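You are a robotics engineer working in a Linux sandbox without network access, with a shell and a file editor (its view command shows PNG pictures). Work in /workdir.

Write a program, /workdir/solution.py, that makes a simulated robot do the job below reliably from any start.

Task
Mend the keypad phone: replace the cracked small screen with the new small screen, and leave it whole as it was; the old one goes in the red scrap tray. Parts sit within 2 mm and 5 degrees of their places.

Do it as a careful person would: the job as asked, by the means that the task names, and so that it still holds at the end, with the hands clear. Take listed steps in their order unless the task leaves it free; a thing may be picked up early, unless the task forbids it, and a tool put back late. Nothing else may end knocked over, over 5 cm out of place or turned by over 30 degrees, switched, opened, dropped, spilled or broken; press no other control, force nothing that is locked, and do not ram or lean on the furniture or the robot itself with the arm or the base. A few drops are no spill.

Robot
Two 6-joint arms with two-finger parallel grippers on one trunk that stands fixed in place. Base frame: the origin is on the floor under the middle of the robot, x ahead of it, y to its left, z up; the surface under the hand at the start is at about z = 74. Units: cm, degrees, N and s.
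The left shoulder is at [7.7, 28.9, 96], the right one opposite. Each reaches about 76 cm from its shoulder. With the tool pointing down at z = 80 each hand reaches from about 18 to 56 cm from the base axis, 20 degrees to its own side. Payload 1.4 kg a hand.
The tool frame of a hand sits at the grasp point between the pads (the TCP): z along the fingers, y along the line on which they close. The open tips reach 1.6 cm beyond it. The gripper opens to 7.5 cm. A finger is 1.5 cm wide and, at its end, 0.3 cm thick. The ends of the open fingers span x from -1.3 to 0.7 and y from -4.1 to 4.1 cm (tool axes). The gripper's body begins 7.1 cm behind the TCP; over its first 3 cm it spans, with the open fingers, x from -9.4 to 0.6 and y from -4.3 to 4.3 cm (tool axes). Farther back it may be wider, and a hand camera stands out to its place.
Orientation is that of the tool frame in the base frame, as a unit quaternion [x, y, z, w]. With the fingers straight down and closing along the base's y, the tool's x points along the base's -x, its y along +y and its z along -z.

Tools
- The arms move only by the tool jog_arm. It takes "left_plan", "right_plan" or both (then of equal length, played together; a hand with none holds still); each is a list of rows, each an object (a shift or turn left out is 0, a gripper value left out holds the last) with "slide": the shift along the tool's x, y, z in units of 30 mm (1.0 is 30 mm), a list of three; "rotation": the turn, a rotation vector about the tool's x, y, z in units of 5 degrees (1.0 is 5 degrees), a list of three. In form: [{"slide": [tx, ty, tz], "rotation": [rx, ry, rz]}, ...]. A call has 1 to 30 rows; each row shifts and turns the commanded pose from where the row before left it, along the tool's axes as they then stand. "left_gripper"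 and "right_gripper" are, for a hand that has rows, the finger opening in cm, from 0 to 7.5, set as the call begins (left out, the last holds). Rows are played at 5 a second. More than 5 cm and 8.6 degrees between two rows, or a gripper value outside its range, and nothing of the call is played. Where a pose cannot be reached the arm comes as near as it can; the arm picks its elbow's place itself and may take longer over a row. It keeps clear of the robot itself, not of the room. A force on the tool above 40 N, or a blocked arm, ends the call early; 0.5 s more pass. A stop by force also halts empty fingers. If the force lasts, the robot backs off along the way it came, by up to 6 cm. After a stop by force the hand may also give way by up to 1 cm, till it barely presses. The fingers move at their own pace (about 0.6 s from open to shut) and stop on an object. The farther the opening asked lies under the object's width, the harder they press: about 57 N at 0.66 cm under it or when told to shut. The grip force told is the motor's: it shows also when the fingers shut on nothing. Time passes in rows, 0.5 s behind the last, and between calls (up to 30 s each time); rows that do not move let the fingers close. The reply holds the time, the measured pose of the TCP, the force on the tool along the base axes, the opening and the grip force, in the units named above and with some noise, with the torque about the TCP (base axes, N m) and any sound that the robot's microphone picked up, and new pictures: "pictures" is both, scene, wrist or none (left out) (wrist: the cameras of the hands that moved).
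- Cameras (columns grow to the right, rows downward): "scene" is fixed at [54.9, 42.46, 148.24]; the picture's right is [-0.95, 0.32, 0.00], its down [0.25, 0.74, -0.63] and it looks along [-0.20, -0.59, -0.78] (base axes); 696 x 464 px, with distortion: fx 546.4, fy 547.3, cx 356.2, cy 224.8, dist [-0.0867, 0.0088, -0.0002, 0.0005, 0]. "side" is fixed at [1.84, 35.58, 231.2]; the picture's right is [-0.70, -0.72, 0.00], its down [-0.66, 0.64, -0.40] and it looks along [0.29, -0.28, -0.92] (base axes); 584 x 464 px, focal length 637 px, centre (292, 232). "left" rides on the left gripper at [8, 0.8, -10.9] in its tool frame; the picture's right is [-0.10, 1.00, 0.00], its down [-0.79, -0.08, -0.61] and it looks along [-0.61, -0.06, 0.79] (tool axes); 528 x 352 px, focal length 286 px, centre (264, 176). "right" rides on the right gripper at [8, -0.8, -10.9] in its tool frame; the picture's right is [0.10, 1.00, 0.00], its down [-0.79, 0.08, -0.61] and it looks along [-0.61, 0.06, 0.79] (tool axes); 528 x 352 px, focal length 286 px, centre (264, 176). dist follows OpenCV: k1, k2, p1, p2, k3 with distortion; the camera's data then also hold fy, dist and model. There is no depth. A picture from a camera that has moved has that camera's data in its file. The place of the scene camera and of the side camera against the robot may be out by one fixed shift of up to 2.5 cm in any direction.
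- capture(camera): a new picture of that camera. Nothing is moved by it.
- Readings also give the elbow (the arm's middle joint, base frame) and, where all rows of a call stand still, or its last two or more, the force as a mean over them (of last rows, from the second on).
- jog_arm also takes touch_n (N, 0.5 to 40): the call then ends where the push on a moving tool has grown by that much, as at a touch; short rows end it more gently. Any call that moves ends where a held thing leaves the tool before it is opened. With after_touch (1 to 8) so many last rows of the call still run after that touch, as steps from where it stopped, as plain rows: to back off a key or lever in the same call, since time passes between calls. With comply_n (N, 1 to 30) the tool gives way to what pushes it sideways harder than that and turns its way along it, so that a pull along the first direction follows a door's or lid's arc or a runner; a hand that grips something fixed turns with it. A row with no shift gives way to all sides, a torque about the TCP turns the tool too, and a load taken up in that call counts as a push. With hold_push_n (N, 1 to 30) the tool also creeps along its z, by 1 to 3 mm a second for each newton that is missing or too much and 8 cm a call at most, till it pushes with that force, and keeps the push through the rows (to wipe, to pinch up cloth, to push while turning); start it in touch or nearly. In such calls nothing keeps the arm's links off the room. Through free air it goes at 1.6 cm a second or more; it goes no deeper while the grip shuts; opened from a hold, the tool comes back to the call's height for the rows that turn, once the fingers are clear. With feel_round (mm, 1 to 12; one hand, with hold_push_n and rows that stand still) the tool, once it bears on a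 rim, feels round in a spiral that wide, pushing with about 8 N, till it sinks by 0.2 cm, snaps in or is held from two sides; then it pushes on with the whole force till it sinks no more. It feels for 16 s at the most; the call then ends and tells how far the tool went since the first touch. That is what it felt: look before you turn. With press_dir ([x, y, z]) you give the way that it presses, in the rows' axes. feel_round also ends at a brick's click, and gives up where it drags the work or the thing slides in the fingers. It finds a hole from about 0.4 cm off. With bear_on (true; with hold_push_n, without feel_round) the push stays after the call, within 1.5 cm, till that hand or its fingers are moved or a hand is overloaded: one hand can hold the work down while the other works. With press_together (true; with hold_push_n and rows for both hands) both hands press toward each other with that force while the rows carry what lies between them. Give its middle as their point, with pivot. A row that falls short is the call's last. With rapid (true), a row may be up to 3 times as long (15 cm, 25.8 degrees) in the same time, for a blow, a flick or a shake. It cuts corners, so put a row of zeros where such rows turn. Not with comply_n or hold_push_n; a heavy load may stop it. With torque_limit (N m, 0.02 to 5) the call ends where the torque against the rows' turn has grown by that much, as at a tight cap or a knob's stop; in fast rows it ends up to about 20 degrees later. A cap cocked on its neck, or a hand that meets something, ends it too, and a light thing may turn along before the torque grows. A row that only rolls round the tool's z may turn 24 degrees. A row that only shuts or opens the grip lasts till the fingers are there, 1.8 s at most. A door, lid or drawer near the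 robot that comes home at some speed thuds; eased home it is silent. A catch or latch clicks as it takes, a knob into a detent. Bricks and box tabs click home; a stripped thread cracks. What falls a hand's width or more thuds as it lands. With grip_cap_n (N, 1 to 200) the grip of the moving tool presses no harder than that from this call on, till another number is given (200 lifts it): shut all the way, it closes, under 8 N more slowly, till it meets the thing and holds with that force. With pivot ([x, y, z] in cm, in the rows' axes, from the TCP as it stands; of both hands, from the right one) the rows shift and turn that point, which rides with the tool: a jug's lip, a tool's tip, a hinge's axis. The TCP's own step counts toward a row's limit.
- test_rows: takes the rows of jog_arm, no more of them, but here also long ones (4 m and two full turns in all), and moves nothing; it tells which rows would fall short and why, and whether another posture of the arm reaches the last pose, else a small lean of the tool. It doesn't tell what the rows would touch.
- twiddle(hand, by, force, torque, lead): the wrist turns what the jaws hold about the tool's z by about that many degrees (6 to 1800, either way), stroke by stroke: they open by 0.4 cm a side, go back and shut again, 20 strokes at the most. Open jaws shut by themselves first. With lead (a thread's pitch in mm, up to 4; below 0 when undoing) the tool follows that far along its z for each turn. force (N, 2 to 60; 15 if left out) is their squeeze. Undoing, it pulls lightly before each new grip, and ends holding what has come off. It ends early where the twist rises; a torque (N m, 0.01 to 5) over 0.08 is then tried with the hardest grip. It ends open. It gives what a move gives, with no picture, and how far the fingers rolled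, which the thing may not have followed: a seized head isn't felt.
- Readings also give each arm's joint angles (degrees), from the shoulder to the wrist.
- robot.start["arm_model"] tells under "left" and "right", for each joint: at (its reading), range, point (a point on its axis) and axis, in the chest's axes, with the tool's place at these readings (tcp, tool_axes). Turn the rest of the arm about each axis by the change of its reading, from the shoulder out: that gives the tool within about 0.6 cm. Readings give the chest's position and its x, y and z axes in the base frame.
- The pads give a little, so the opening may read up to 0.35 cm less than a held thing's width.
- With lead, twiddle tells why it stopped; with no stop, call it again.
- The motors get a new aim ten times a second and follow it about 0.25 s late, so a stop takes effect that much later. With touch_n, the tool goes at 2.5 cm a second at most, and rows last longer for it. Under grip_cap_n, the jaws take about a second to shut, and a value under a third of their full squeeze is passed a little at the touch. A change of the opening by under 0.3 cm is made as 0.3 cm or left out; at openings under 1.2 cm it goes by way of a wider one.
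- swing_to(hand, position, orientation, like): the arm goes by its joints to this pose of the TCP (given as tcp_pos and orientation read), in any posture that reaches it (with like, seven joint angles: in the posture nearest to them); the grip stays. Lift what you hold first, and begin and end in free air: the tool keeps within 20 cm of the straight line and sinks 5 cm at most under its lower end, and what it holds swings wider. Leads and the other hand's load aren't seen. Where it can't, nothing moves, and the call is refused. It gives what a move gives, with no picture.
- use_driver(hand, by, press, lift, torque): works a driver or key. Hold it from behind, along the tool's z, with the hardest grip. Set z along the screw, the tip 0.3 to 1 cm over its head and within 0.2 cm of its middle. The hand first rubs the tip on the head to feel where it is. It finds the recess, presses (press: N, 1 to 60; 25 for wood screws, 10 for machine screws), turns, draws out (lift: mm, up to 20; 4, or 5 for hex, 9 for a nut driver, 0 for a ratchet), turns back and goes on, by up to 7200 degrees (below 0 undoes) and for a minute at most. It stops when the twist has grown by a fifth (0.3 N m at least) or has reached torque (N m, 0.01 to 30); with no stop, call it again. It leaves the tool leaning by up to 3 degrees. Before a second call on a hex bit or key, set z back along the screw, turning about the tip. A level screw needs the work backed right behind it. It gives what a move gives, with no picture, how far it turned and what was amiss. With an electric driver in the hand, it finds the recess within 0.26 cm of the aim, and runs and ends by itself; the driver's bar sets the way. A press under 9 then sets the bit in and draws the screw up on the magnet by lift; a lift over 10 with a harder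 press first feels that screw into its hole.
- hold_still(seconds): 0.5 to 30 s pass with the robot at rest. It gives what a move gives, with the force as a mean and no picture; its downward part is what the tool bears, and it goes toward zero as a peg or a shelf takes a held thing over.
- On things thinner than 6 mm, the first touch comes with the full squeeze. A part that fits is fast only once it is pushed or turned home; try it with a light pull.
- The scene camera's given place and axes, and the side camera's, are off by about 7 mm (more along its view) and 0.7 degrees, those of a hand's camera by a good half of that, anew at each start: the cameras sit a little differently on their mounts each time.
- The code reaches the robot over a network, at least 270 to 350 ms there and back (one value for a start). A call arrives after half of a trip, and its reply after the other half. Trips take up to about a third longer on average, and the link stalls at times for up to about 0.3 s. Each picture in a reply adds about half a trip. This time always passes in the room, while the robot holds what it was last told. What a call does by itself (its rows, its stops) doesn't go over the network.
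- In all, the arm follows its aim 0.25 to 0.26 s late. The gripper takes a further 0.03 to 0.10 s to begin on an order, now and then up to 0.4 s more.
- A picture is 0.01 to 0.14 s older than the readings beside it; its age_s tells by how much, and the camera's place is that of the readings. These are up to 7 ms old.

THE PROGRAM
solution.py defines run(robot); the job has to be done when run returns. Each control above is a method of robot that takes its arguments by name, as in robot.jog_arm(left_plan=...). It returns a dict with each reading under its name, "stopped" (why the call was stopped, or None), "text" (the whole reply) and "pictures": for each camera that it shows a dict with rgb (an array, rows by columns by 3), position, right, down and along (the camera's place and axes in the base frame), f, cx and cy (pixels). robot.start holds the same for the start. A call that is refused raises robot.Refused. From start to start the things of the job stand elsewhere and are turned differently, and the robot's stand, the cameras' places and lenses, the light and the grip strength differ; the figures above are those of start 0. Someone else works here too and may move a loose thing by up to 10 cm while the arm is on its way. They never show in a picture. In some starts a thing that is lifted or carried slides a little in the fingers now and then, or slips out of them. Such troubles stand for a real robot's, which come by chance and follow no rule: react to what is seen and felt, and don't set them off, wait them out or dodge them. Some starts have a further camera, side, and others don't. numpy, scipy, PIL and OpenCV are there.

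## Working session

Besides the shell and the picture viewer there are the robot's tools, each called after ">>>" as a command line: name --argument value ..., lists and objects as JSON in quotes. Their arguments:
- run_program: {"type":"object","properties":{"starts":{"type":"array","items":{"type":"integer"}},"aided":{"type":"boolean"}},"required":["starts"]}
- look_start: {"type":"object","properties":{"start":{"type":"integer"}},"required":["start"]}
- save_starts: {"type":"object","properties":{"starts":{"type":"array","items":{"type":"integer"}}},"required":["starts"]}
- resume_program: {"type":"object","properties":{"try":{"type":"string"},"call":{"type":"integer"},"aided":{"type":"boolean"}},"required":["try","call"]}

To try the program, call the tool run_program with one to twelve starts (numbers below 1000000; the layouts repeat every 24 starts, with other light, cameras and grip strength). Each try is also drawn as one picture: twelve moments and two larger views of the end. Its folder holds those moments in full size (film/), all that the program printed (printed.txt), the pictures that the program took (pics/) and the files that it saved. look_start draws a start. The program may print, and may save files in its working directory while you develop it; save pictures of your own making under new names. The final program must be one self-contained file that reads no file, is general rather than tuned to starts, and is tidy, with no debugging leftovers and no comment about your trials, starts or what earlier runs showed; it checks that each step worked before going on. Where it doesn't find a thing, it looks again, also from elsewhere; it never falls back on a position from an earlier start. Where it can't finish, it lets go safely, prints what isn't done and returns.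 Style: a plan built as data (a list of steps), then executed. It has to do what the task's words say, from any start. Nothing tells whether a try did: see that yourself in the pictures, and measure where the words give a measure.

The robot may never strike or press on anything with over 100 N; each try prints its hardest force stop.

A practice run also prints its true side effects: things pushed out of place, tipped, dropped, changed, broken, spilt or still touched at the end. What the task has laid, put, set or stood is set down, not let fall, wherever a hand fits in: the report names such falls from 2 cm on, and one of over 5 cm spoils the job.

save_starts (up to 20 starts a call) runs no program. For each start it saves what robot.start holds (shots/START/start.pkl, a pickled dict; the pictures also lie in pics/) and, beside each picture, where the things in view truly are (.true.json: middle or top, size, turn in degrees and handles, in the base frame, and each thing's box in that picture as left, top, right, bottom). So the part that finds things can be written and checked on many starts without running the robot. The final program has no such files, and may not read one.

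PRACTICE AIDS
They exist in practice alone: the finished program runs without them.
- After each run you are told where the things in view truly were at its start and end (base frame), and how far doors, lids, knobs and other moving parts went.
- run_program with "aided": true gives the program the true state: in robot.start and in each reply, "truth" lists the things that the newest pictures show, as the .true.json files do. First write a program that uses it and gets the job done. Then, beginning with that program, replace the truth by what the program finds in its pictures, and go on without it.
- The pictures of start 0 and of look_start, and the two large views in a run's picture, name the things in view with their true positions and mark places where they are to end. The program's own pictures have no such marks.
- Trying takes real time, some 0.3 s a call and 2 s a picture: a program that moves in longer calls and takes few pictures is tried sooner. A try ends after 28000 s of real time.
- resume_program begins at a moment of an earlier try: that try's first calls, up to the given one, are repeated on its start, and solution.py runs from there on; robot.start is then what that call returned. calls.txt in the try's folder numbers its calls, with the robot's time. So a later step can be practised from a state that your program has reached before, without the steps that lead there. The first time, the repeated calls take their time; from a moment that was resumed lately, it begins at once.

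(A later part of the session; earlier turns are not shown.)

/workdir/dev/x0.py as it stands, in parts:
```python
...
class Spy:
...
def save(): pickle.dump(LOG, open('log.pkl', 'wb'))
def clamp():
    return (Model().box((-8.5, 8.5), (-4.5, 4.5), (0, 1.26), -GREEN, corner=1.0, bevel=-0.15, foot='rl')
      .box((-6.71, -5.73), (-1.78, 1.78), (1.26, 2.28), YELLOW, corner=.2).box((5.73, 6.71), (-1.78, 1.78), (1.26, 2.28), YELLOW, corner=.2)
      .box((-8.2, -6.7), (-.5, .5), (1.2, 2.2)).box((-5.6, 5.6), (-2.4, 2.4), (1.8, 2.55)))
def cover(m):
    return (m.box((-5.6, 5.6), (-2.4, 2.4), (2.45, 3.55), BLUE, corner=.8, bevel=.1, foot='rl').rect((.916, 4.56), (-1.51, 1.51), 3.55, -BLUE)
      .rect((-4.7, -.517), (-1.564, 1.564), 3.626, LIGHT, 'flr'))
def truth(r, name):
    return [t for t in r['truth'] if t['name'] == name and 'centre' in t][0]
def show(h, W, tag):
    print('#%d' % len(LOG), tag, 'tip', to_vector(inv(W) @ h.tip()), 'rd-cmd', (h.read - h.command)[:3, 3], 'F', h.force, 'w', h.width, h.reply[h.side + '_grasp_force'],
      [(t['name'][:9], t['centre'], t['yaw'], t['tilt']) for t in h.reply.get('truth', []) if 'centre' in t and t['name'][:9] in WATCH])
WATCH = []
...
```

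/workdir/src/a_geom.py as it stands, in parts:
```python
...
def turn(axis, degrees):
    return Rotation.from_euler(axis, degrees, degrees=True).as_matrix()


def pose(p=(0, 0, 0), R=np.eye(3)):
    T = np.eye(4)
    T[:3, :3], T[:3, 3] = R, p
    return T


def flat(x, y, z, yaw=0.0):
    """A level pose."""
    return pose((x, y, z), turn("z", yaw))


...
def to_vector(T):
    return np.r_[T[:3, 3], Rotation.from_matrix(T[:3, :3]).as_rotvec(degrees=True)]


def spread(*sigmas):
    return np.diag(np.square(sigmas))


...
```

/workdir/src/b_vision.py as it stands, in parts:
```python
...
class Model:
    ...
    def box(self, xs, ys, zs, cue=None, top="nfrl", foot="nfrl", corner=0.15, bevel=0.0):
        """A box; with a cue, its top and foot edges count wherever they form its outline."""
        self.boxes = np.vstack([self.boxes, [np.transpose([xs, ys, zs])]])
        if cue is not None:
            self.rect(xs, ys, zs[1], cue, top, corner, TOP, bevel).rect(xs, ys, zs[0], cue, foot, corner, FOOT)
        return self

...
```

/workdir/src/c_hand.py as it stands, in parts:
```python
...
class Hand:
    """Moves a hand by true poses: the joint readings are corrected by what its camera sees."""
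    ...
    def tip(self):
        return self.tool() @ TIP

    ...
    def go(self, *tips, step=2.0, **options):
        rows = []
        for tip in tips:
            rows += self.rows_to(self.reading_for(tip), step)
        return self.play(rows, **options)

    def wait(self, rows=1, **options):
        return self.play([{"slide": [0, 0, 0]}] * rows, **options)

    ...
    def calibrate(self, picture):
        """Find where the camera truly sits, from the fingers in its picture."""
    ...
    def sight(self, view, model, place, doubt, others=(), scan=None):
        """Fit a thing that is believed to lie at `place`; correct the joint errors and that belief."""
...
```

View /workdir/pics/a.png

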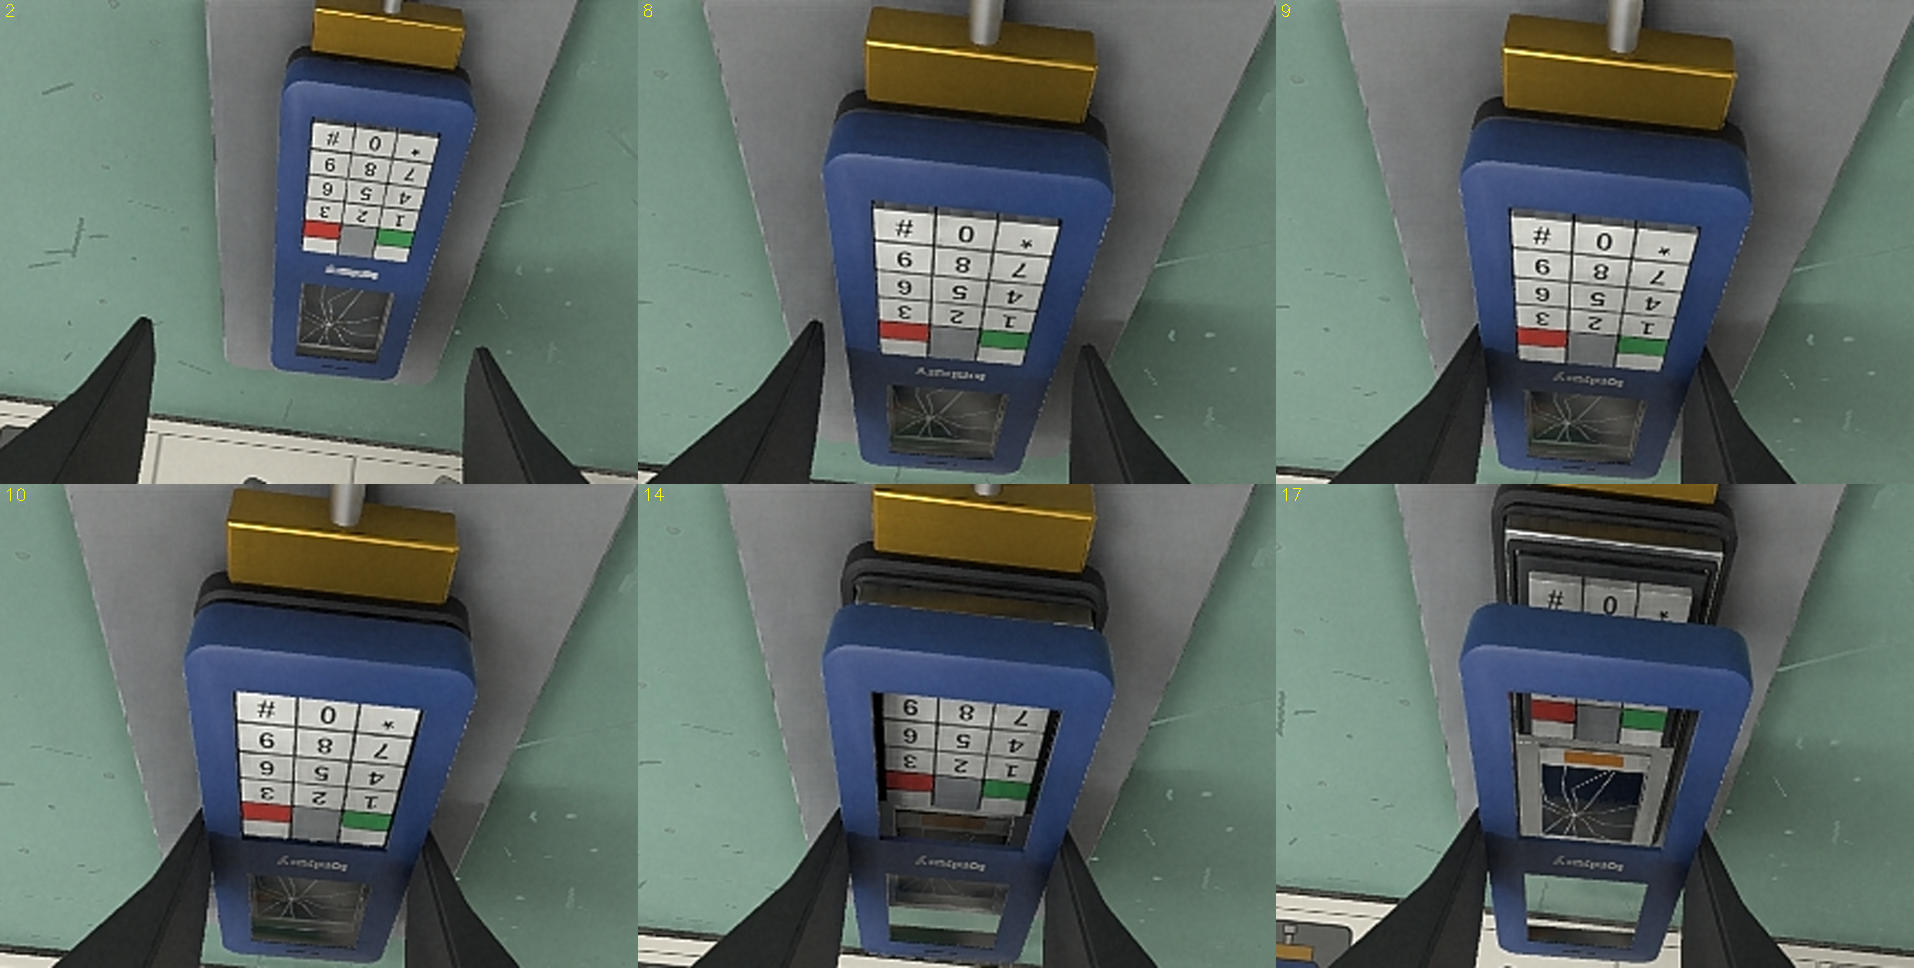

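```bash
cd /workdir && cat >> dev/x0.py <<'E'
def servo(h, W, m, off, n=4, tag='', **kw):
    goal = W @ off; aim = goal.copy()
    for i in range(n):
        v = h.go(aim, look=True, **kw)
        before = h.tip()
        _, s = h.sight(v, m, W, spread(*[1e-3] * 6), scan=(8,))
        show(h, W, tag + ' %.2f' % s)
        aim[:3, 3] += 0.7 * (goal - before)[:3, 3]
        if np.abs(to_vector(inv(goal) @ h.tip())[:3]).max() < 0.08: break
def tour(h, W, m, tag):
    h.robot.tag = tag
    for off in (flat(-1, 0, 6), flat(-4, 0, 5.5) @ pose(R=turn('y', 15)), flat(-2, 1, 6, 35) @ pose(R=turn('y', 10)), flat(-2, 2.5, 6, 70) @ pose(R=turn('y', 10)), flat(-2, -1, 6, -35), flat(-3, -2, 6, -60), flat(3, 0, 5.5)):
        v = h.go(W @ off, look=True, grip=7.5)
        _, s = h.sight(v, m, W, spread(*[1e-3] * 6), scan=(12,))
        show(h, W, tag + ' %.2f' % s)
    h.robot.tag = ''
def put(h, W, x, y, z, w):
    top = (inv(W) @ h.tip())[2, 3]
    h.go(W @ flat(x, y, top), W @ flat(x, y, z + 1), look=True)
    h.go(W @ flat(x, y, z - .4), step=.2, touch_n=4, look=True); show(h, W, 'down')
    h.wait(3, grip=w, look=True); show(h, W, 'open')
    h.go(W @ flat(x, y, z + 2), look=True); show(h, W, 'up')
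    h.go(W @ flat(x, y, z + 5), look=True)
E
cat > dev/x2.py <<'E'
def run(robot):
    robot = Spy(robot)
    h, o = Hand(robot, 'right'), Hand(robot, 'left'); robot.hands = dict(right=h, left=o)
    try:
        print(h.calibrate(robot.start['pictures']['right']), to_vector(inv(h.stated_mount) @ h.mount))
        o.go(flat(30, 28, 95))
        c = truth(robot.start, 'phone clamp')['centre']; W = flat(c[0], c[1], 74)
        M, C = cover(clamp()), clamp().box((-5.3, 5.3), (-2.05, 2.05), (2.5, 3.3))
        v = h.go(W @ flat(-2, 0, 9), look=True)
        print(h.sight(v, M, W, spread(*[1e-3] * 6), scan=(40, (-4, 0, 4), (.93, 1, 1.07)))[1], h.errors)
        servo(h, W, M, flat(-0.4, 0, 4.6), grip=6)
        servo(h, W, M, flat(-0.4, 0, 2.8), step=.5)
        WATCH[:] = ['blue phon']
        v = h.wait(7, grip=0, grip_cap_n=30, look=True); h.sight(v, M, W, spread(*[1e-3] * 6)); show(h, W, 'grip')
        h.go(W @ flat(-0.4, 0, 4.6), step=.4)
        h.go(W @ flat(-0.4, -7, 4.6))
        put(h, W, -17, -7, 0.3, 6)
        tour(h, W, C, 'A')
        WATCH[:] = ['keypad', 'steel car', 'cracked s']
        servo(h, W, C, flat(-0.8, 0, 4.3), grip=5.4)
        servo(h, W, C, flat(-0.8, 0, 2.88), step=.5)
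        v = h.wait(7, grip=0, grip_cap_n=30, look=True); h.sight(v, C, W, spread(*[1e-3] * 6)); show(h, W, 'grip')
        for z in (3.1, 3.4, 3.8, 4.5):
            v = h.go(W @ flat(-0.8, 0, z), step=.15, look=True); show(h, W, 'lift')
        put(h, W, -17, 0, 0.38, 5.4)
        tour(h, W, clamp(), 'B')
    finally:
        save()
E
cat src/a_geom.py src/b_vision.py src/c_hand.py dev/x0.py dev/x2.py > solution.py
```

```text
(no output)
```

>>> run_program --starts '[0]' --aided true

```text
start 0: the program ran to its end; ended at 100 s after 46 calls; force stops 0; side effects: none; picture: runs/007_start0/film.png
truly, at the start (base frame, cm): new small screen middle [45.9, 14.4, 75.3], turned -119.0 degrees; steel carrier middle [51.0, -6.0, 76.9], turned -90.0 degrees; keypad middle [48.4, -6.0, 77.4], turned -90.0 degrees; keypad phone body middle [51.0, -6.0, 76.3], turned -90.0 degrees; blue phone cover middle [51.0, -6.0, 77.0], turned -90.0 degrees; cracked small screen middle [53.6, -6.0, 76.8], turned -90.0 degrees; red scrap tray top [51.7, -27.1, 74.4], turned -114.0 degrees; blue parts tray middle [45.9, 14.4, 74.5], turned -119.0 degrees; red scrap tray middle [51.7, -27.1, 74.5], turned -114.0 degrees; phone clamp middle [51.0, -6.0, 75.2], turned -90.0 degrees
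truly, at the end (base frame, cm): new small screen middle [45.9, 14.4, 75.3], turned -119.0 degrees; steel carrier middle [34.6, -6.5, 74.4], turned -90.0 degrees; keypad middle [31.9, -6.5, 74.9], turned -90.0 degrees; keypad phone body middle [51.0, -6.0, 76.3], turned -90.0 degrees; blue phone cover middle [34.1, -13.7, 74.5], turned -90.0 degrees; cracked small screen middle [53.6, -6.0, 76.8], turned -90.0 degrees; red scrap tray top [51.7, -27.1, 74.4], turned -114.0 degrees; phone clamp middle [51.0, -6.0, 75.2], turned -90.0 degrees; keypad phone leaflet middle [75.8, -4.4, 87.3], turned -93.0 degrees; red scrap tray middle [51.7, -27.1, 74.5], turned -114.0 degrees; blue parts tray middle [45.9, 14.4, 74.5], turned -119.0 degrees
ded pose now lies on the row's line, as far along as the tool got"]
#36 down tip [-16.94   0.03   0.54  -0.04  -0.22  -0.  ] rd-cmd [0. 0. 0.] F [0.2 0.  2.4] w 3.99 28.0 [('steel car', [34.6, -6.5, 74.4], -90.0, 0), ('keypad', [31.9, -6.5, 74.9], -90.0, 0), ('cracked s', [53.6, -6.0, 76.8], -90.0, 0)]
#37 open tip [-16.95   0.05   0.55  -0.05  -0.22  -0.  ] rd-cmd [-0.01  0.02  0.01] F [-0.2  0.2 -0.2] w 5.39 0.1 [('steel car', [34.6, -6.5, 74.4], -90.0, 0), ('keypad', [31.9, -6.5, 74.9], -90.0, 0), ('cracked s', [53.6, -6.0, 76.8], -90.0, 0)]
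#38 up tip [-16.89   0.04   2.26   0.11   0.14  -0.1 ] rd-cmd [ 0.12  0.04 -0.12] F [-0.2 -0.4 -1.5] w 5.39 0.1 [('steel car', [34.6, -6.5, 74.4], -90.0, 0), ('keypad', [31.9, -6.5, 74.9], -90.0, 0), ('cracked s', [53.6, -6.0, 76.8], -90.0, 0)]
#40 B 0.99 tip [-1.07  0.1   5.77  0.08 -0.05 -0.16] rd-cmd [ 0.02 -0.09 -0.18] F [-2.5 -1.7  0. ] w 7.49 0.2 [('steel car', [34.6, -6.5, 74.4], -90.0, 0), ('keypad', [31.9, -6.5, 74.9], -90.0, 0), ('cracked s', [53.6, -6.0, 76.8], -90.0, 0)]
#41 B 1.00 tip [-3.78 -0.14  5.47  0.38 14.43 -0.07] rd-cmd [-0.   -0.19 -0.07] F [-2.8 -1.8  0.1] w 7.49 0.1 [('steel car', [34.6, -6.5, 74.4], -90.0, 0), ('keypad', [31.9, -6.5, 74.9], -90.0, 0), ('cracked s', [53.6, -6.0, 76.8], -90.0, 0)]
#42 B 1.00 tip [-1.92  0.55  5.71 -3.   10.1  34.32] rd-cmd [-0.03 -0.13 -0.19] F [2.4 0.9 0. ] w 7.49 0.0 [('steel car', [34.6, -6.5, 74.4], -90.0, 0), ('keypad', [31.9, -6.5, 74.9], -90.0, 0), ('cracked s', [53.6, -6.0, 76.8], -90.0, 0)]
#43 B 1.00 tip [-1.87  2.4   6.   -5.96  8.61 69.42] rd-cmd [ 0.01  0.06 -0.03] F [ 2.8  2.  -0.1] w 7.49 0.2 [('steel car', [34.6, -6.5, 74.4], -90.0, 0), ('keypad', [31.9, -6.5, 74.9], -90.0, 0), ('cracked s', [53.6, -6.0, 76.8], -90.0, 0)]
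#44 B 0.94 tip [ -2.39  -0.42   5.75   0.25   0.81 -33.92] rd-cmd [-0.03  0.04 -0.24] F [-0.6 -0.5 -0.8] w 7.49 0.0 [('steel car', [34.6, -6.5, 74.4], -90.0, 0), ('keypad', [31.9, -6.5, 74.9], -90.0, 0), ('cracked s', [53.6, -6.0, 76.8], -90.0, 0)]
#45 B 0.82 tip [ -2.94  -1.9    5.9    0.08   0.09 -59.65] rd-cmd [-0.04  0.01 -0.13] F [0.5 1.1 0.9] w 7.49 0.1 [('steel car', [34.6, -6.5, 74.4], -90.0, 0), ('keypad', [31.9, -6.5, 74.9], -90.0, 0), ('cracked s', [53.6, -6.0, 76.8], -90.0, 0)]
#46 B 0.97 tip [ 2.97  0.03  5.52 -0.02 -0.01 -0.52] rd-cmd [0.03 0.05 0.01] F [-3.1 -1.2  0.1] w 7.49 0.1 [('steel car', [34.6, -6.5, 74.4], -90.0, 0), ('keypad', [31.9, -6.5, 74.9], -90.0, 0), ('cracked s', [53.6, -6.0, 76.8], -90.0, 0)]
```

```bash
cd /workdir && ls -R src dev | head -50 && cat src/a_geom.py src/b_vision.py
```

```text
dev:
D1.pkl
D2.pkl
F.pkl
ba.py
base0.py
e1.py
e2.py
e3.py
film.py
kin.py
mont.py
t1.py
t2.py
t3.py
t4.py
t5.py
vis0.py
x0.py
x1.py
x2.py

src:
a_geom.py
b_vision.py
c_hand.py
import cv2
import numpy as np
from numpy.linalg import inv, norm
from scipy.ndimage import gaussian_filter1d
from scipy.spatial.transform import Rotation

# ---------------------------------------------------------------- geometry (cm, degrees)


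def turn(axis, degrees):
    return Rotation.from_euler(axis, degrees, degrees=True).as_matrix()


def pose(p=(0, 0, 0), R=np.eye(3)):
    T = np.eye(4)
    T[:3, :3], T[:3, 3] = R, p
    return T


def flat(x, y, z, yaw=0.0):
    """A level pose."""
    return pose((x, y, z), turn("z", yaw))


def up(height):
    return pose((0, 0, height))


def yaw_of(T):
    return np.degrees(np.arctan2(T[1, 0], T[0, 0]))


def levelled(T, z):
    return flat(T[0, 3], T[1, 3], z, yaw_of(T))


def apply(T, points):
    return points @ T[:3, :3].T + T[:3, 3]


def to_pose(v):
    """The pose of a shift and a rotation vector."""
    return pose(v[:3], Rotation.from_rotvec(v[3:], degrees=True).as_matrix())


def to_vector(T):
    return np.r_[T[:3, 3], Rotation.from_matrix(T[:3, :3]).as_rotvec(degrees=True)]


def spread(*sigmas):
    return np.diag(np.square(sigmas))


class Chain:
    """Forward and inverse kinematics of one arm, from the robot's own arm model."""

    def __init__(self, start, side):
        model = start["arm_model"][side]
        used = norm(model["axis"], axis=1) > 0.5
        chest = pose(start["chest position"], Rotation.from_matrix(np.transpose(start["chest axes"])).as_matrix())
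        axes = np.array(model["axis"])[used] @ chest[:3, :3].T
        self.axes = axes / norm(axes, axis=1, keepdims=True)
        self.points = apply(chest, np.array(model["point"])[used])
        self.home, self.limits = np.array(model["at"])[used], np.array(model["range"])[used]
        self.tool = chest @ pose(model["tcp"], Rotation.from_matrix(np.transpose(model["tool_axes"])).as_matrix())

    def forward(self, q, about=None):
        """The tool pose, and the joints' effect on the point `about` (the TCP if left out)."""
        T, axes, points = np.eye(4), [], []
        turns = Rotation.from_rotvec(self.axes * (q - self.home)[:, None], degrees=True).as_matrix()
        for axis, point, R in zip(self.axes, self.points, turns):
            axes.append(T[:3, :3] @ axis)
            points.append(apply(T, point))
            T = T @ pose(point - R @ point, R)
        T = T @ self.tool
        arms = (T[:3, 3] if about is None else about) - np.array(points)
        return T, np.vstack([np.radians(np.cross(axes, arms)).T, np.transpose(axes)])

    def inverse(self, goal, q):
        """Joint angles for a tool pose, found from q on; None if there are none."""
        for _ in range(50):
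            T, J = self.forward(q)
            error = np.r_[goal[:3, 3] - T[:3, 3], to_vector(goal @ inv(T))[3:]]
            if np.abs(error).max() < 1e-3:
                return q
            step = np.linalg.solve(J.T @ J + 1e-5 * np.eye(6), J.T @ error)
            q = q + step * min(1.0, 15 / np.abs(step).max())
            q[2] = max(q[2], 16.0)
        return None


# ---------------------------------------------------------------- fitting outline models to pictures

MAT = np.array([115.0, 145.0, 125.0])
LIGHT = np.array([1.0, 1.0, 1.0]) / 3
BLUE = np.array([-0.5, -0.5, 1.0])
YELLOW = np.array([0.5, 0.3, -0.8])
GREEN = np.array([-0.6, 1.0, -0.4])
RED = np.array([1.0, -0.5, -0.5])
DARK = -LIGHT
MARK, TOP, FOOT, GROOVE = range(4)


class Model:
    """A thing as boxes that hide what lies behind them, and edges at which a colour cue drops."""

    def __init__(self, pitch=0.2):
        self.pitch, self.boxes, self.rows = pitch, np.zeros((0, 2, 3)), np.zeros((0, 16))

    def line(self, a, b, outward, cue, kind=MARK, bevel=0.0):
        a, b = np.array(a, float), np.array(b, float)
        count = self.count(norm(b - a))
        shared = np.r_[(b - a) / norm(b - a), outward, cue, kind, bevel, len(self.boxes) - 1, self.rows[:, 15].max(initial=-1) + 1]
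        rows = [np.r_[a + (b - a) * (k + 0.5) / count, shared] for k in range(count)]
        self.rows = np.vstack([self.rows, rows])
        self.at, self.along, self.outward, self.cue = np.split(self.rows[:, :12], 4, axis=1)
        self.kind, self.bevel = self.rows[:, 12], self.rows[:, 13]
        self.owner, self.edge = self.rows[:, 14].astype(int), self.rows[:, 15].astype(int)
        return self

    def count(self, length):
        return max(2, round(length / self.pitch))

    def rect(self, xs, ys, z, cue, sides="nfrl", corner=0.15, kind=MARK, bevel=0.0):
        """The near, far, right and left edges of a level rectangle."""
        (x0, x1), (y0, y1), b, c = xs, ys, bevel, corner
        ends = {"n": ((x0 + b, y0 + c), (x0 + b, y1 - c), (-1, 0, 0)), "f": ((x1 - b, y0 + c), (x1 - b, y1 - c), (1, 0, 0)),
                "r": ((x0 + c, y0 + b), (x1 - c, y0 + b), (0, -1, 0)), "l": ((x0 + c, y1 - b), (x1 - c, y1 - b), (0, 1, 0))}
        for side in sides:
            start, end, outward = ends[side]
            self.line((*start, z - b), (*end, z - b), outward, cue, kind, b)
        return self

    def box(self, xs, ys, zs, cue=None, top="nfrl", foot="nfrl", corner=0.15, bevel=0.0):
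        """A box; with a cue, its top and foot edges count wherever they form its outline."""
        self.boxes = np.vstack([self.boxes, [np.transpose([xs, ys, zs])]])
        if cue is not None:
            self.rect(xs, ys, zs[1], cue, top, corner, TOP, bevel).rect(xs, ys, zs[0], cue, foot, corner, FOOT)
        return self

    def outline(self, eye):
        """Edge points as seen from the eye, their outward normals, and which of them form an edge."""
        normal = np.cross(self.along, self.at - eye)
        normal *= (np.sign((normal * self.outward).sum(1)) / norm(normal, axis=1))[:, None]
        facing = ((eye - self.at) * self.outward).sum(1) > 0
        return self.at + normal * self.bevel[:, None], normal, self.kind != np.where(facing, TOP, FOOT)

    def hides(self, eye, points, owner=None):
        rays = points - eye + 1e-9
        spans = (self.boxes[None] - eye) / rays[:, None, None, :]
        enter, leave = spans.min(2).max(2), spans.max(2).min(2)
        hit = (enter < leave) & (leave > 0) & (enter < 1 - 0.12 / norm(rays, axis=1, keepdims=True))
        if owner is not None:
            hit &= owner[:, None] != np.arange(len(self.boxes))
        return hit.any(1)


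class View:
    """One picture, colour-balanced on the bench mat. Poses here are in the camera's frame."""

    def __init__(self, picture):
        rgb = picture["rgb"].astype(np.float32)
        r, g, b = np.moveaxis(rgb, 2, 0)
        mat = (g > 1.05 * r) & (g > 1.03 * b) & (g > 50)
        self.rgb = rgb * (MAT / np.median(rgb[mat], axis=0)).astype(np.float32) if mat.mean() > 0.02 else rgb
        self.f, self.centre = picture["f"], np.array([picture["cx"], picture["cy"]]) - 0.5
        axes = np.transpose([picture["right"], picture["down"], picture["along"]])
        self.stated = pose(picture["position"], Rotation.from_matrix(axes).as_matrix())
        self.masked = np.zeros(rgb.shape[:2], np.uint8)

    def pixels(self, points):
        return points[..., :2] / points[..., 2:] * self.f + self.centre

    def edges(self, model, T, others=()):
        """The model's edge points in plain sight: indices, places, pixels and pixel normals."""
        eye = inv(T)[:3, 3]
        points, normal, used = model.outline(eye)
        seen = apply(T, points)
        px = self.pixels(seen)
        i = np.flatnonzero(used & (seen[:, 2] > 3) & (px > 4).all(1) & (px < np.array(self.masked.shape[::-1]) - 5).all(1))
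        free = self.masked[tuple(px[i, ::-1].round().astype(int).T)] == 0
        for aside in (-2.5, 2.5):
            near = points[i] + normal[i] * aside * seen[i, 2:] / self.f
            free &= ~model.hides(eye, near, model.owner[i])
            for other, To in others:
                free &= ~other.hides(inv(To)[:3, 3], apply(inv(To) @ T, near))
        i = i[free]
        along = self.pixels(apply(T, points[i] + 0.01 * model.along[i])) - px[i]
        across = np.c_[-along[:, 1], along[:, 0]] / norm(along, axis=1, keepdims=True)
        across *= np.sign(((self.pixels(apply(T, points[i] + 0.01 * normal[i])) - px[i]) * across).sum(1))[:, None]
        return i, points[i], px[i], across

    def offsets(self, model, i, px, across, reach):
        """How far along each normal the picture has its edge, and whether it has one."""
        steps = np.arange(-reach - 3, reach + 3.01, 0.5)
        grid = px[:, None] + steps[None, :, None] * across[:, None]
        along = np.c_[across[:, 1], -across[:, 0]][:, None]
        colours = sum(cv2.remap(self.rgb, (grid + k * along).astype(np.float32), None, cv2.INTER_LINEAR,
                                borderMode=cv2.BORDER_REPLICATE) for k in (-1, 0, 1)) / 3
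        profile = np.einsum("nmc,nc->nm", colours, model.cue[i])
        drop = np.where((model.kind[i] == GROOVE)[:, None], -4 * gaussian_filter1d(profile, 1.8, axis=1, order=2),
                        -2 * gaussian_filter1d(profile, 1.4, axis=1, order=1))
        a, b, c, steps = drop[:, 5:-7], drop[:, 6:-6], drop[:, 7:-5], steps[6:-6]
        merit = np.where((b >= a) & (b > c) & (b > 1.5), b, 0) * np.exp(-(steps / reach) ** 2)
        best = np.arange(len(i)), merit.argmax(1)
        a, b, c = a[best], b[best], c[best]
        return steps[best[1]] + 0.25 * (a - c) / np.minimum(a - 2 * b + c, -1e-6), merit[best] > 0

    def slopes(self, T, points, across):
        """Pixel motion along the normals for a small move of the model in its own axes."""
        seen = apply(T, points)
        shift = np.c_[across, -(across * seen[:, :2]).sum(1) / seen[:, 2]] * (self.f / seen[:, 2:]) @ T[:3, :3]
        return np.c_[shift, np.radians(np.cross(points, shift))]

    def refine(self, model, T, expected, doubt, others=(), reaches=(6, 4, 3, 2, 2)):
        """Pull the model from T onto the picture's edges: pose, its covariance, share of edges met."""
        prior = inv(doubt)
        for reach in reaches:
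            i, points, px, across = self.edges(model, T, others)
            if len(i) < 12:
                return expected, doubt, 0.0
            offset, found = self.offsets(model, i, px, across, reach)
            goal = (px * across).sum(1) + offset
            for k in range(5):
                miss = goal - (self.pixels(apply(T, points)) * across).sum(1)
                J = self.slopes(T, points, across)
                weighted = J.T * (found / (1 + (miss / max(0.7, 0.8 * reach * 0.7 ** k)) ** 2) ** 2)
                H = weighted @ J + prior
                T = T @ to_pose(np.linalg.solve(H, weighted @ miss - prior @ to_vector(inv(expected) @ T)))
        self.last = dict(i=i, u=px, n=across, d=offset, ok=found, r=miss)
        return T, inv(H), (found & (np.abs(miss) < 0.8)).mean()

    def scan(self, model, T, shift, turns=(0,), scales=(1,), others=()):
        """The pose near T whose edges lie best on the picture's, by sliding them over it."""
        smooth = cv2.GaussianBlur(self.rgb, (0, 0), 1.8)
        slope = np.dstack([cv2.Sobel(smooth, -1, 1, 0), cv2.Sobel(smooth, -1, 0, 1)]) / 8 * (self.masked == 0)[..., None]
        slope = np.pad(slope, ((shift, shift), (shift, shift), (0, 0)))
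        best, result = 0.0, T
        for angle in turns:
            for scale in scales:
                guess = T @ flat(0, 0, 0, angle)
                guess[:3, 3] *= scale
                i, _, px, across = self.edges(model, guess, others)
                some = np.flatnonzero(model.kind[i] != GROOVE)[::2]
                if len(some) < 8:
                    continue
                score = sum(np.clip(-slope[y:y + 2 * shift + 1:2, x:x + 2 * shift + 1:2] @ np.outer(n, cue).ravel() / 4, -0.3, 1)
                            for (x, y), n, cue in zip(px[some].round().astype(int), across[some], model.cue[i[some]])) / len(some)
                if score.max() > best:
                    y, x = np.unravel_index(score.argmax(), score.shape)
                    ray = np.r_[(px.mean(0) - self.centre) / self.f, 1]
                    swing = Rotation.align_vectors([ray + np.r_[2 * x - shift, 2 * y - shift, 0] / self.f], [ray])[0]
                    best, result = score.max(), pose(R=swing.as_matrix()) @ guess
        return result


def fingers(width):
    """The outline of both fingers at this opening, in the tool's frame."""
    model = Model(pitch=0.1)
    for side in (-1, 1):
        corners = (np.array(FINGER) + [0, width / 2, 0]) * [1, side, 1]
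        outwards = (0, side, 0), (0, side, 0), (1, 0, 0), (0, -side, 0), (0, -side, 0)
        for a, b, outward, spare in zip(corners, corners[1:], outwards, (0.08, 0.1, 0.4, 0.18, 0.05)):
            model.line(a + spare * (b - a), b - spare * (b - a), outward, DARK)
    return model


FINGER = [(0.513, 1.359, -2.6), (0.513, 0.739, -1.124), (0.513, 0.261, 1.543),
          (0.513, -0.012, 1.543), (-0.779, -0.015, 1.543), (-3.767, 0.107, -2.0)]
```

```bash
cd /workdir && cat src/c_hand.py dev/x0.py dev/x2.py dev/film.py dev/mont.py
```

```text
# ---------------------------------------------------------------- one arm with its camera

PITCH = 20.0
# The "tip" frame lies between the fingertips' lowest corners. It is level, with x ahead, when the
# tool leans outward by PITCH, which is what lets the arms reach the phone with a bent elbow.
TIP = pose((FINGER[3][0], 0, FINGER[3][2]), (turn("y", -PITCH) @ np.diag([-1.0, 1.0, -1.0])).T)


class Hand:
    """Moves a hand by true poses: the joint readings are corrected by what its camera sees."""

    def __init__(self, robot, side):
        self.robot, self.side, self.chain = robot, side, Chain(robot.start, side)
        self.q = self.chain.home
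        self.errors, self.doubt = np.zeros(6), spread(0.7, 2, 3, 3, 1.2, 1.2)
        self.note(robot.start)
        self.command = self.read
        view = View(robot.start["pictures"][side])
        self.stated_mount = self.mount = inv(self.read) @ view.stated

    def note(self, reply):
        side = self.side
        self.reply, self.width, self.force = reply, reply[side + "_width"], np.array(reply[side + "_force"])
        self.read = pose(reply[side + "_tcp_pos"], Rotation.from_quat(reply[side + "_orientation"]).as_matrix())
        q = self.chain.inverse(self.read, self.q)
        if q is not None:
            travel = np.abs(q - self.q)
            self.doubt = self.doubt + spread(*(np.minimum(travel, [0.12, 0.04, 0.04, 0.04, 0.06, 0.06]) + 0.01 * travel + 0.01))
            self.q = q

    def tool(self):
        return self.chain.forward(self.q + self.errors)[0]

    def tip(self):
        return self.tool() @ TIP

    def camera(self):
        return self.tool() @ self.mount

    def reading_for(self, tip):
        q = self.chain.inverse(tip @ inv(TIP), self.q + self.errors)
        return None if q is None else self.chain.forward(q - self.errors)[0]

    def rows_to(self, goal, step):
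        shift = goal[:3, 3] - self.command[:3, 3]
        swing = to_vector(inv(self.command) @ goal)[3:]
        count = int(np.ceil(max(norm(shift) / step, norm(swing) / 6, 1e-6)))
        rows = []
        for k in range(count):
            axes = self.command[:3, :3] @ Rotation.from_rotvec(swing * k / count, degrees=True).as_matrix()
            rows.append({"slide": list(axes.T @ shift / count / 3), "rotation": list(swing / count / 5)})
        self.command = goal
        return rows

    def play(self, rows, grip=None, look=False, **options):
        if grip is not None:
            options[self.side + "_gripper"] = float(grip)
        for first in range(0, len(rows), 30):
            if look and first + 30 >= len(rows):
                options["pictures"] = "wrist"
            self.note(self.robot.jog_arm(**{self.side + "_plan": rows[first:first + 30]}, **options))
            if self.reply["stopped"] or "out of reach" in self.reply["text"]:
                self.command = self.read
                break
        return self.view() if look else None

    def go(self, *tips, step=2.0, **options):
        rows = []
        for tip in tips:
            rows += self.rows_to(self.reading_for(tip), step)
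        return self.play(rows, **options)

    def wait(self, rows=1, **options):
        return self.play([{"slide": [0, 0, 0]}] * rows, **options)

    def view(self):
        picture = self.reply["pictures"].get(self.side) or self.robot.capture(camera=self.side)["pictures"][self.side]
        view = View(picture)
        for side in (-1, 1):
            corners = (np.array(FINGER + [(-3.0, 0.1, -7.0), (0.5, 4.5, -7.0), (0.5, 3.2, -5.2)]) + [0, self.width / 2, 0]) * [1, side, 1]
            cv2.fillPoly(view.masked, [view.pixels(apply(inv(self.mount), corners)).round().astype(np.int32)], 1)
        view.masked[int(view.pixels(apply(inv(self.mount), np.array([0.5, 0, -5.5])))[1]):] = 1
        view.masked = cv2.dilate(view.masked, np.ones((7, 7), np.uint8))
        return view

    def calibrate(self, picture):
        """Find where the camera truly sits, from the fingers in its picture."""
        view, model, expected = View(picture), fingers(self.width), inv(self.stated_mount)
        T = expected.copy()
        T[:3, 3] = view.scan(model, expected, 22, scales=(0.94, 0.97, 1, 1.03, 1.06))[:3, 3]
        T, _, share = view.refine(model, T, expected, spread(0.5, 0.5, 0.5, 0.15, 0.15, 0.15), reaches=(10, 8, 6, 4, 3, 2, 2))
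        self.mount = inv(T)
        return share

    def sight(self, view, model, place, doubt, others=(), scan=None):
        """Fit a thing that is believed to lie at `place`; correct the joint errors and that belief."""
        camera = self.camera()
        J = self.chain.forward(self.q + self.errors, place[:3, 3])[1]
        effect = -np.vstack([place[:3, :3].T @ J[:3], place[:3, :3].T @ J[3:]])
        total = effect @ self.doubt @ effect.T + doubt
        expected = inv(camera) @ place
        T = view.scan(model, expected, *scan, others=others) if scan else expected
        T, left, share = view.refine(model, T, expected, total, others)
        if share > 0.5:
            gain = self.doubt @ effect.T @ inv(total)
            self.errors = self.errors + gain @ to_vector(inv(expected) @ T)
            self.doubt = self.doubt - gain @ (total - left) @ gain.T
            place = self.camera() @ T
        return place, share


import pickle
LOG = []
np.set_printoptions(precision=2, suppress=True, linewidth=200)
class Spy:
    def __init__(s, robot): s.r = robot; s.start = robot.start; s.Refused = robot.Refused; s.tag = ''; s.hands = {}
    def __getattr__(s, name):
        def f(**kw):
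            r = getattr(s.r, name)(**kw)
            LOG.append(dict(tag=s.tag, call=name, kw=kw, r=r, st={k: dict(errors=h.errors.copy(), mount=h.mount.copy(), command=h.command.copy()) for k, h in s.hands.items()}))
            extra = [t for t in r['text'].split('\n') if not t.startswith(('left_', 'right_', 'chest', 'clock', 'stops so')) and 'joints allow' not in t]
            if extra: print('   #%d' % len(LOG), extra)
            return r
        return f
def save(): pickle.dump(LOG, open('log.pkl', 'wb'))
def clamp():
    return (Model().box((-8.5, 8.5), (-4.5, 4.5), (0, 1.26), -GREEN, corner=1.0, bevel=-0.15, foot='rl')
      .box((-6.71, -5.73), (-1.78, 1.78), (1.26, 2.28), YELLOW, corner=.2).box((5.73, 6.71), (-1.78, 1.78), (1.26, 2.28), YELLOW, corner=.2)
      .box((-8.2, -6.7), (-.5, .5), (1.2, 2.2)).box((-5.6, 5.6), (-2.4, 2.4), (1.8, 2.55)))
def cover(m):
    return (m.box((-5.6, 5.6), (-2.4, 2.4), (2.45, 3.55), BLUE, corner=.8, bevel=.1, foot='rl').rect((.916, 4.56), (-1.51, 1.51), 3.55, -BLUE)
      .rect((-4.7, -.517), (-1.564, 1.564), 3.626, LIGHT, 'flr'))
def truth(r, name):
    return [t for t in r['truth'] if t['name'] == name and 'centre' in t][0]
def show(h, W, tag):
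    print('#%d' % len(LOG), tag, 'tip', to_vector(inv(W) @ h.tip()), 'rd-cmd', (h.read - h.command)[:3, 3], 'F', h.force, 'w', h.width, h.reply[h.side + '_grasp_force'],
      [(t['name'][:9], t['centre'], t['yaw'], t['tilt']) for t in h.reply.get('truth', []) if 'centre' in t and t['name'][:9] in WATCH])
WATCH = []
def servo(h, W, m, off, n=3, tag='', **kw):
    for i in range(n):
        v = h.go(W @ off, look=True, **kw)
        _, s = h.sight(v, m, W, spread(*[1e-3] * 6), scan=(8,))
        show(h, W, tag + ' %.2f' % s)
        if np.abs(to_vector(inv(W @ off) @ h.tip())[:3]).max() < 0.08: break
def servo(h, W, m, off, n=4, tag='', **kw):
    goal = W @ off; aim = goal.copy()
    for i in range(n):
        v = h.go(aim, look=True, **kw)
        before = h.tip()
        _, s = h.sight(v, m, W, spread(*[1e-3] * 6), scan=(8,))
        show(h, W, tag + ' %.2f' % s)
        aim[:3, 3] += 0.7 * (goal - before)[:3, 3]
        if np.abs(to_vector(inv(goal) @ h.tip())[:3]).max() < 0.08: break
def tour(h, W, m, tag):
    h.robot.tag = tag
    for off in (flat(-1, 0, 6), flat(-4, 0, 5.5) @ pose(R=turn('y', 15)), flat(-2, 1, 6, 35) @ pose(R=turn('y', 10)), flat(-2, 2.5, 6, 70) @ pose(R=turn('y', 10)), flat(-2, -1, 6, -35), flat(-3, -2, 6, -60), flat(3, 0, 5.5)):
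        v = h.go(W @ off, look=True, grip=7.5)
        _, s = h.sight(v, m, W, spread(*[1e-3] * 6), scan=(12,))
        show(h, W, tag + ' %.2f' % s)
    h.robot.tag = ''
def put(h, W, x, y, z, w):
    top = (inv(W) @ h.tip())[2, 3]
    h.go(W @ flat(x, y, top), W @ flat(x, y, z + 1), look=True)
    h.go(W @ flat(x, y, z - .4), step=.2, touch_n=4, look=True); show(h, W, 'down')
    h.wait(3, grip=w, look=True); show(h, W, 'open')
    h.go(W @ flat(x, y, z + 2), look=True); show(h, W, 'up')
    h.go(W @ flat(x, y, z + 5), look=True)
def run(robot):
    robot = Spy(robot)
    h, o = Hand(robot, 'right'), Hand(robot, 'left'); robot.hands = dict(right=h, left=o)
    try:
        print(h.calibrate(robot.start['pictures']['right']), to_vector(inv(h.stated_mount) @ h.mount))
        o.go(flat(30, 28, 95))
        c = truth(robot.start, 'phone clamp')['centre']; W = flat(c[0], c[1], 74)
        M, C = cover(clamp()), clamp().box((-5.3, 5.3), (-2.05, 2.05), (2.5, 3.3))
        v = h.go(W @ flat(-2, 0, 9), look=True)
        print(h.sight(v, M, W, spread(*[1e-3] * 6), scan=(40, (-4, 0, 4), (.93, 1, 1.07)))[1], h.errors)
        servo(h, W, M, flat(-0.4, 0, 4.6), grip=6)
        servo(h, W, M, flat(-0.4, 0, 2.8), step=.5)
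        WATCH[:] = ['blue phon']
        v = h.wait(7, grip=0, grip_cap_n=30, look=True); h.sight(v, M, W, spread(*[1e-3] * 6)); show(h, W, 'grip')
        h.go(W @ flat(-0.4, 0, 4.6), step=.4)
        h.go(W @ flat(-0.4, -7, 4.6))
        put(h, W, -17, -7, 0.3, 6)
        tour(h, W, C, 'A')
        WATCH[:] = ['keypad', 'steel car', 'cracked s']
        servo(h, W, C, flat(-0.8, 0, 4.3), grip=5.4)
        servo(h, W, C, flat(-0.8, 0, 2.88), step=.5)
        v = h.wait(7, grip=0, grip_cap_n=30, look=True); h.sight(v, C, W, spread(*[1e-3] * 6)); show(h, W, 'grip')
        for z in (3.1, 3.4, 3.8, 4.5):
            v = h.go(W @ flat(-0.8, 0, z), step=.15, look=True); show(h, W, 'lift')
        put(h, W, -17, 0, 0.38, 5.4)
        tour(h, W, clamp(), 'B')
    finally:
        save()
import sys;sys.path.insert(0,'dev')
from mont import *
run=sys.argv[1];L=pickle.load(open(f'runs/{run}/log.pkl','rb'))
ks=[int(k) for k in sys.argv[2].split(',')] if len(sys.argv)>2 and sys.argv[2]!='all' else [i+1 for i,l in enumerate(L) if l['r'].get('pictures')]
y0,y1,x0,x1=map(int,sys.argv[3].split(',')) if len(sys.argv)>3 else (0,260,100,420)
sc=float(sys.argv[4]) if len(sys.argv)>4 else 1.3
ims=[[p for c,p in L[k-1]['r']['pictures'].items() if c in('left','right')][0]['rgb'][y0:y1,x0:x1] for k in ks]
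mont(ims,max(1,int(2000/((x1-x0)*sc))),'pics/a.png',sc,ks)
import sys,pickle,cv2,numpy as np
def mont(ims,cols,out,scale=1,labels=None):
    o=[]
    for i,im in enumerate(ims):
        im=np.ascontiguousarray(im[:,:,::-1])
        if scale!=1: im=cv2.resize(im,None,fx=scale,fy=scale,interpolation=cv2.INTER_CUBIC)
        if labels: cv2.putText(im,str(labels[i]),(4,16),0,0.55,(0,255,255),1)
        o.append(im)
    H=max(i.shape[0] for i in o);W=max(i.shape[1] for i in o)
    o=[cv2.copyMakeBorder(i,0,H-i.shape[0],0,W-i.shape[1],cv2.BORDER_CONSTANT) for i in o]
    while len(o)%cols:o.append(np.zeros_like(o[0]))
    cv2.imwrite(out,np.vstack([np.hstack(o[r:r+cols]) for r in range(0,len(o),cols)]))
```

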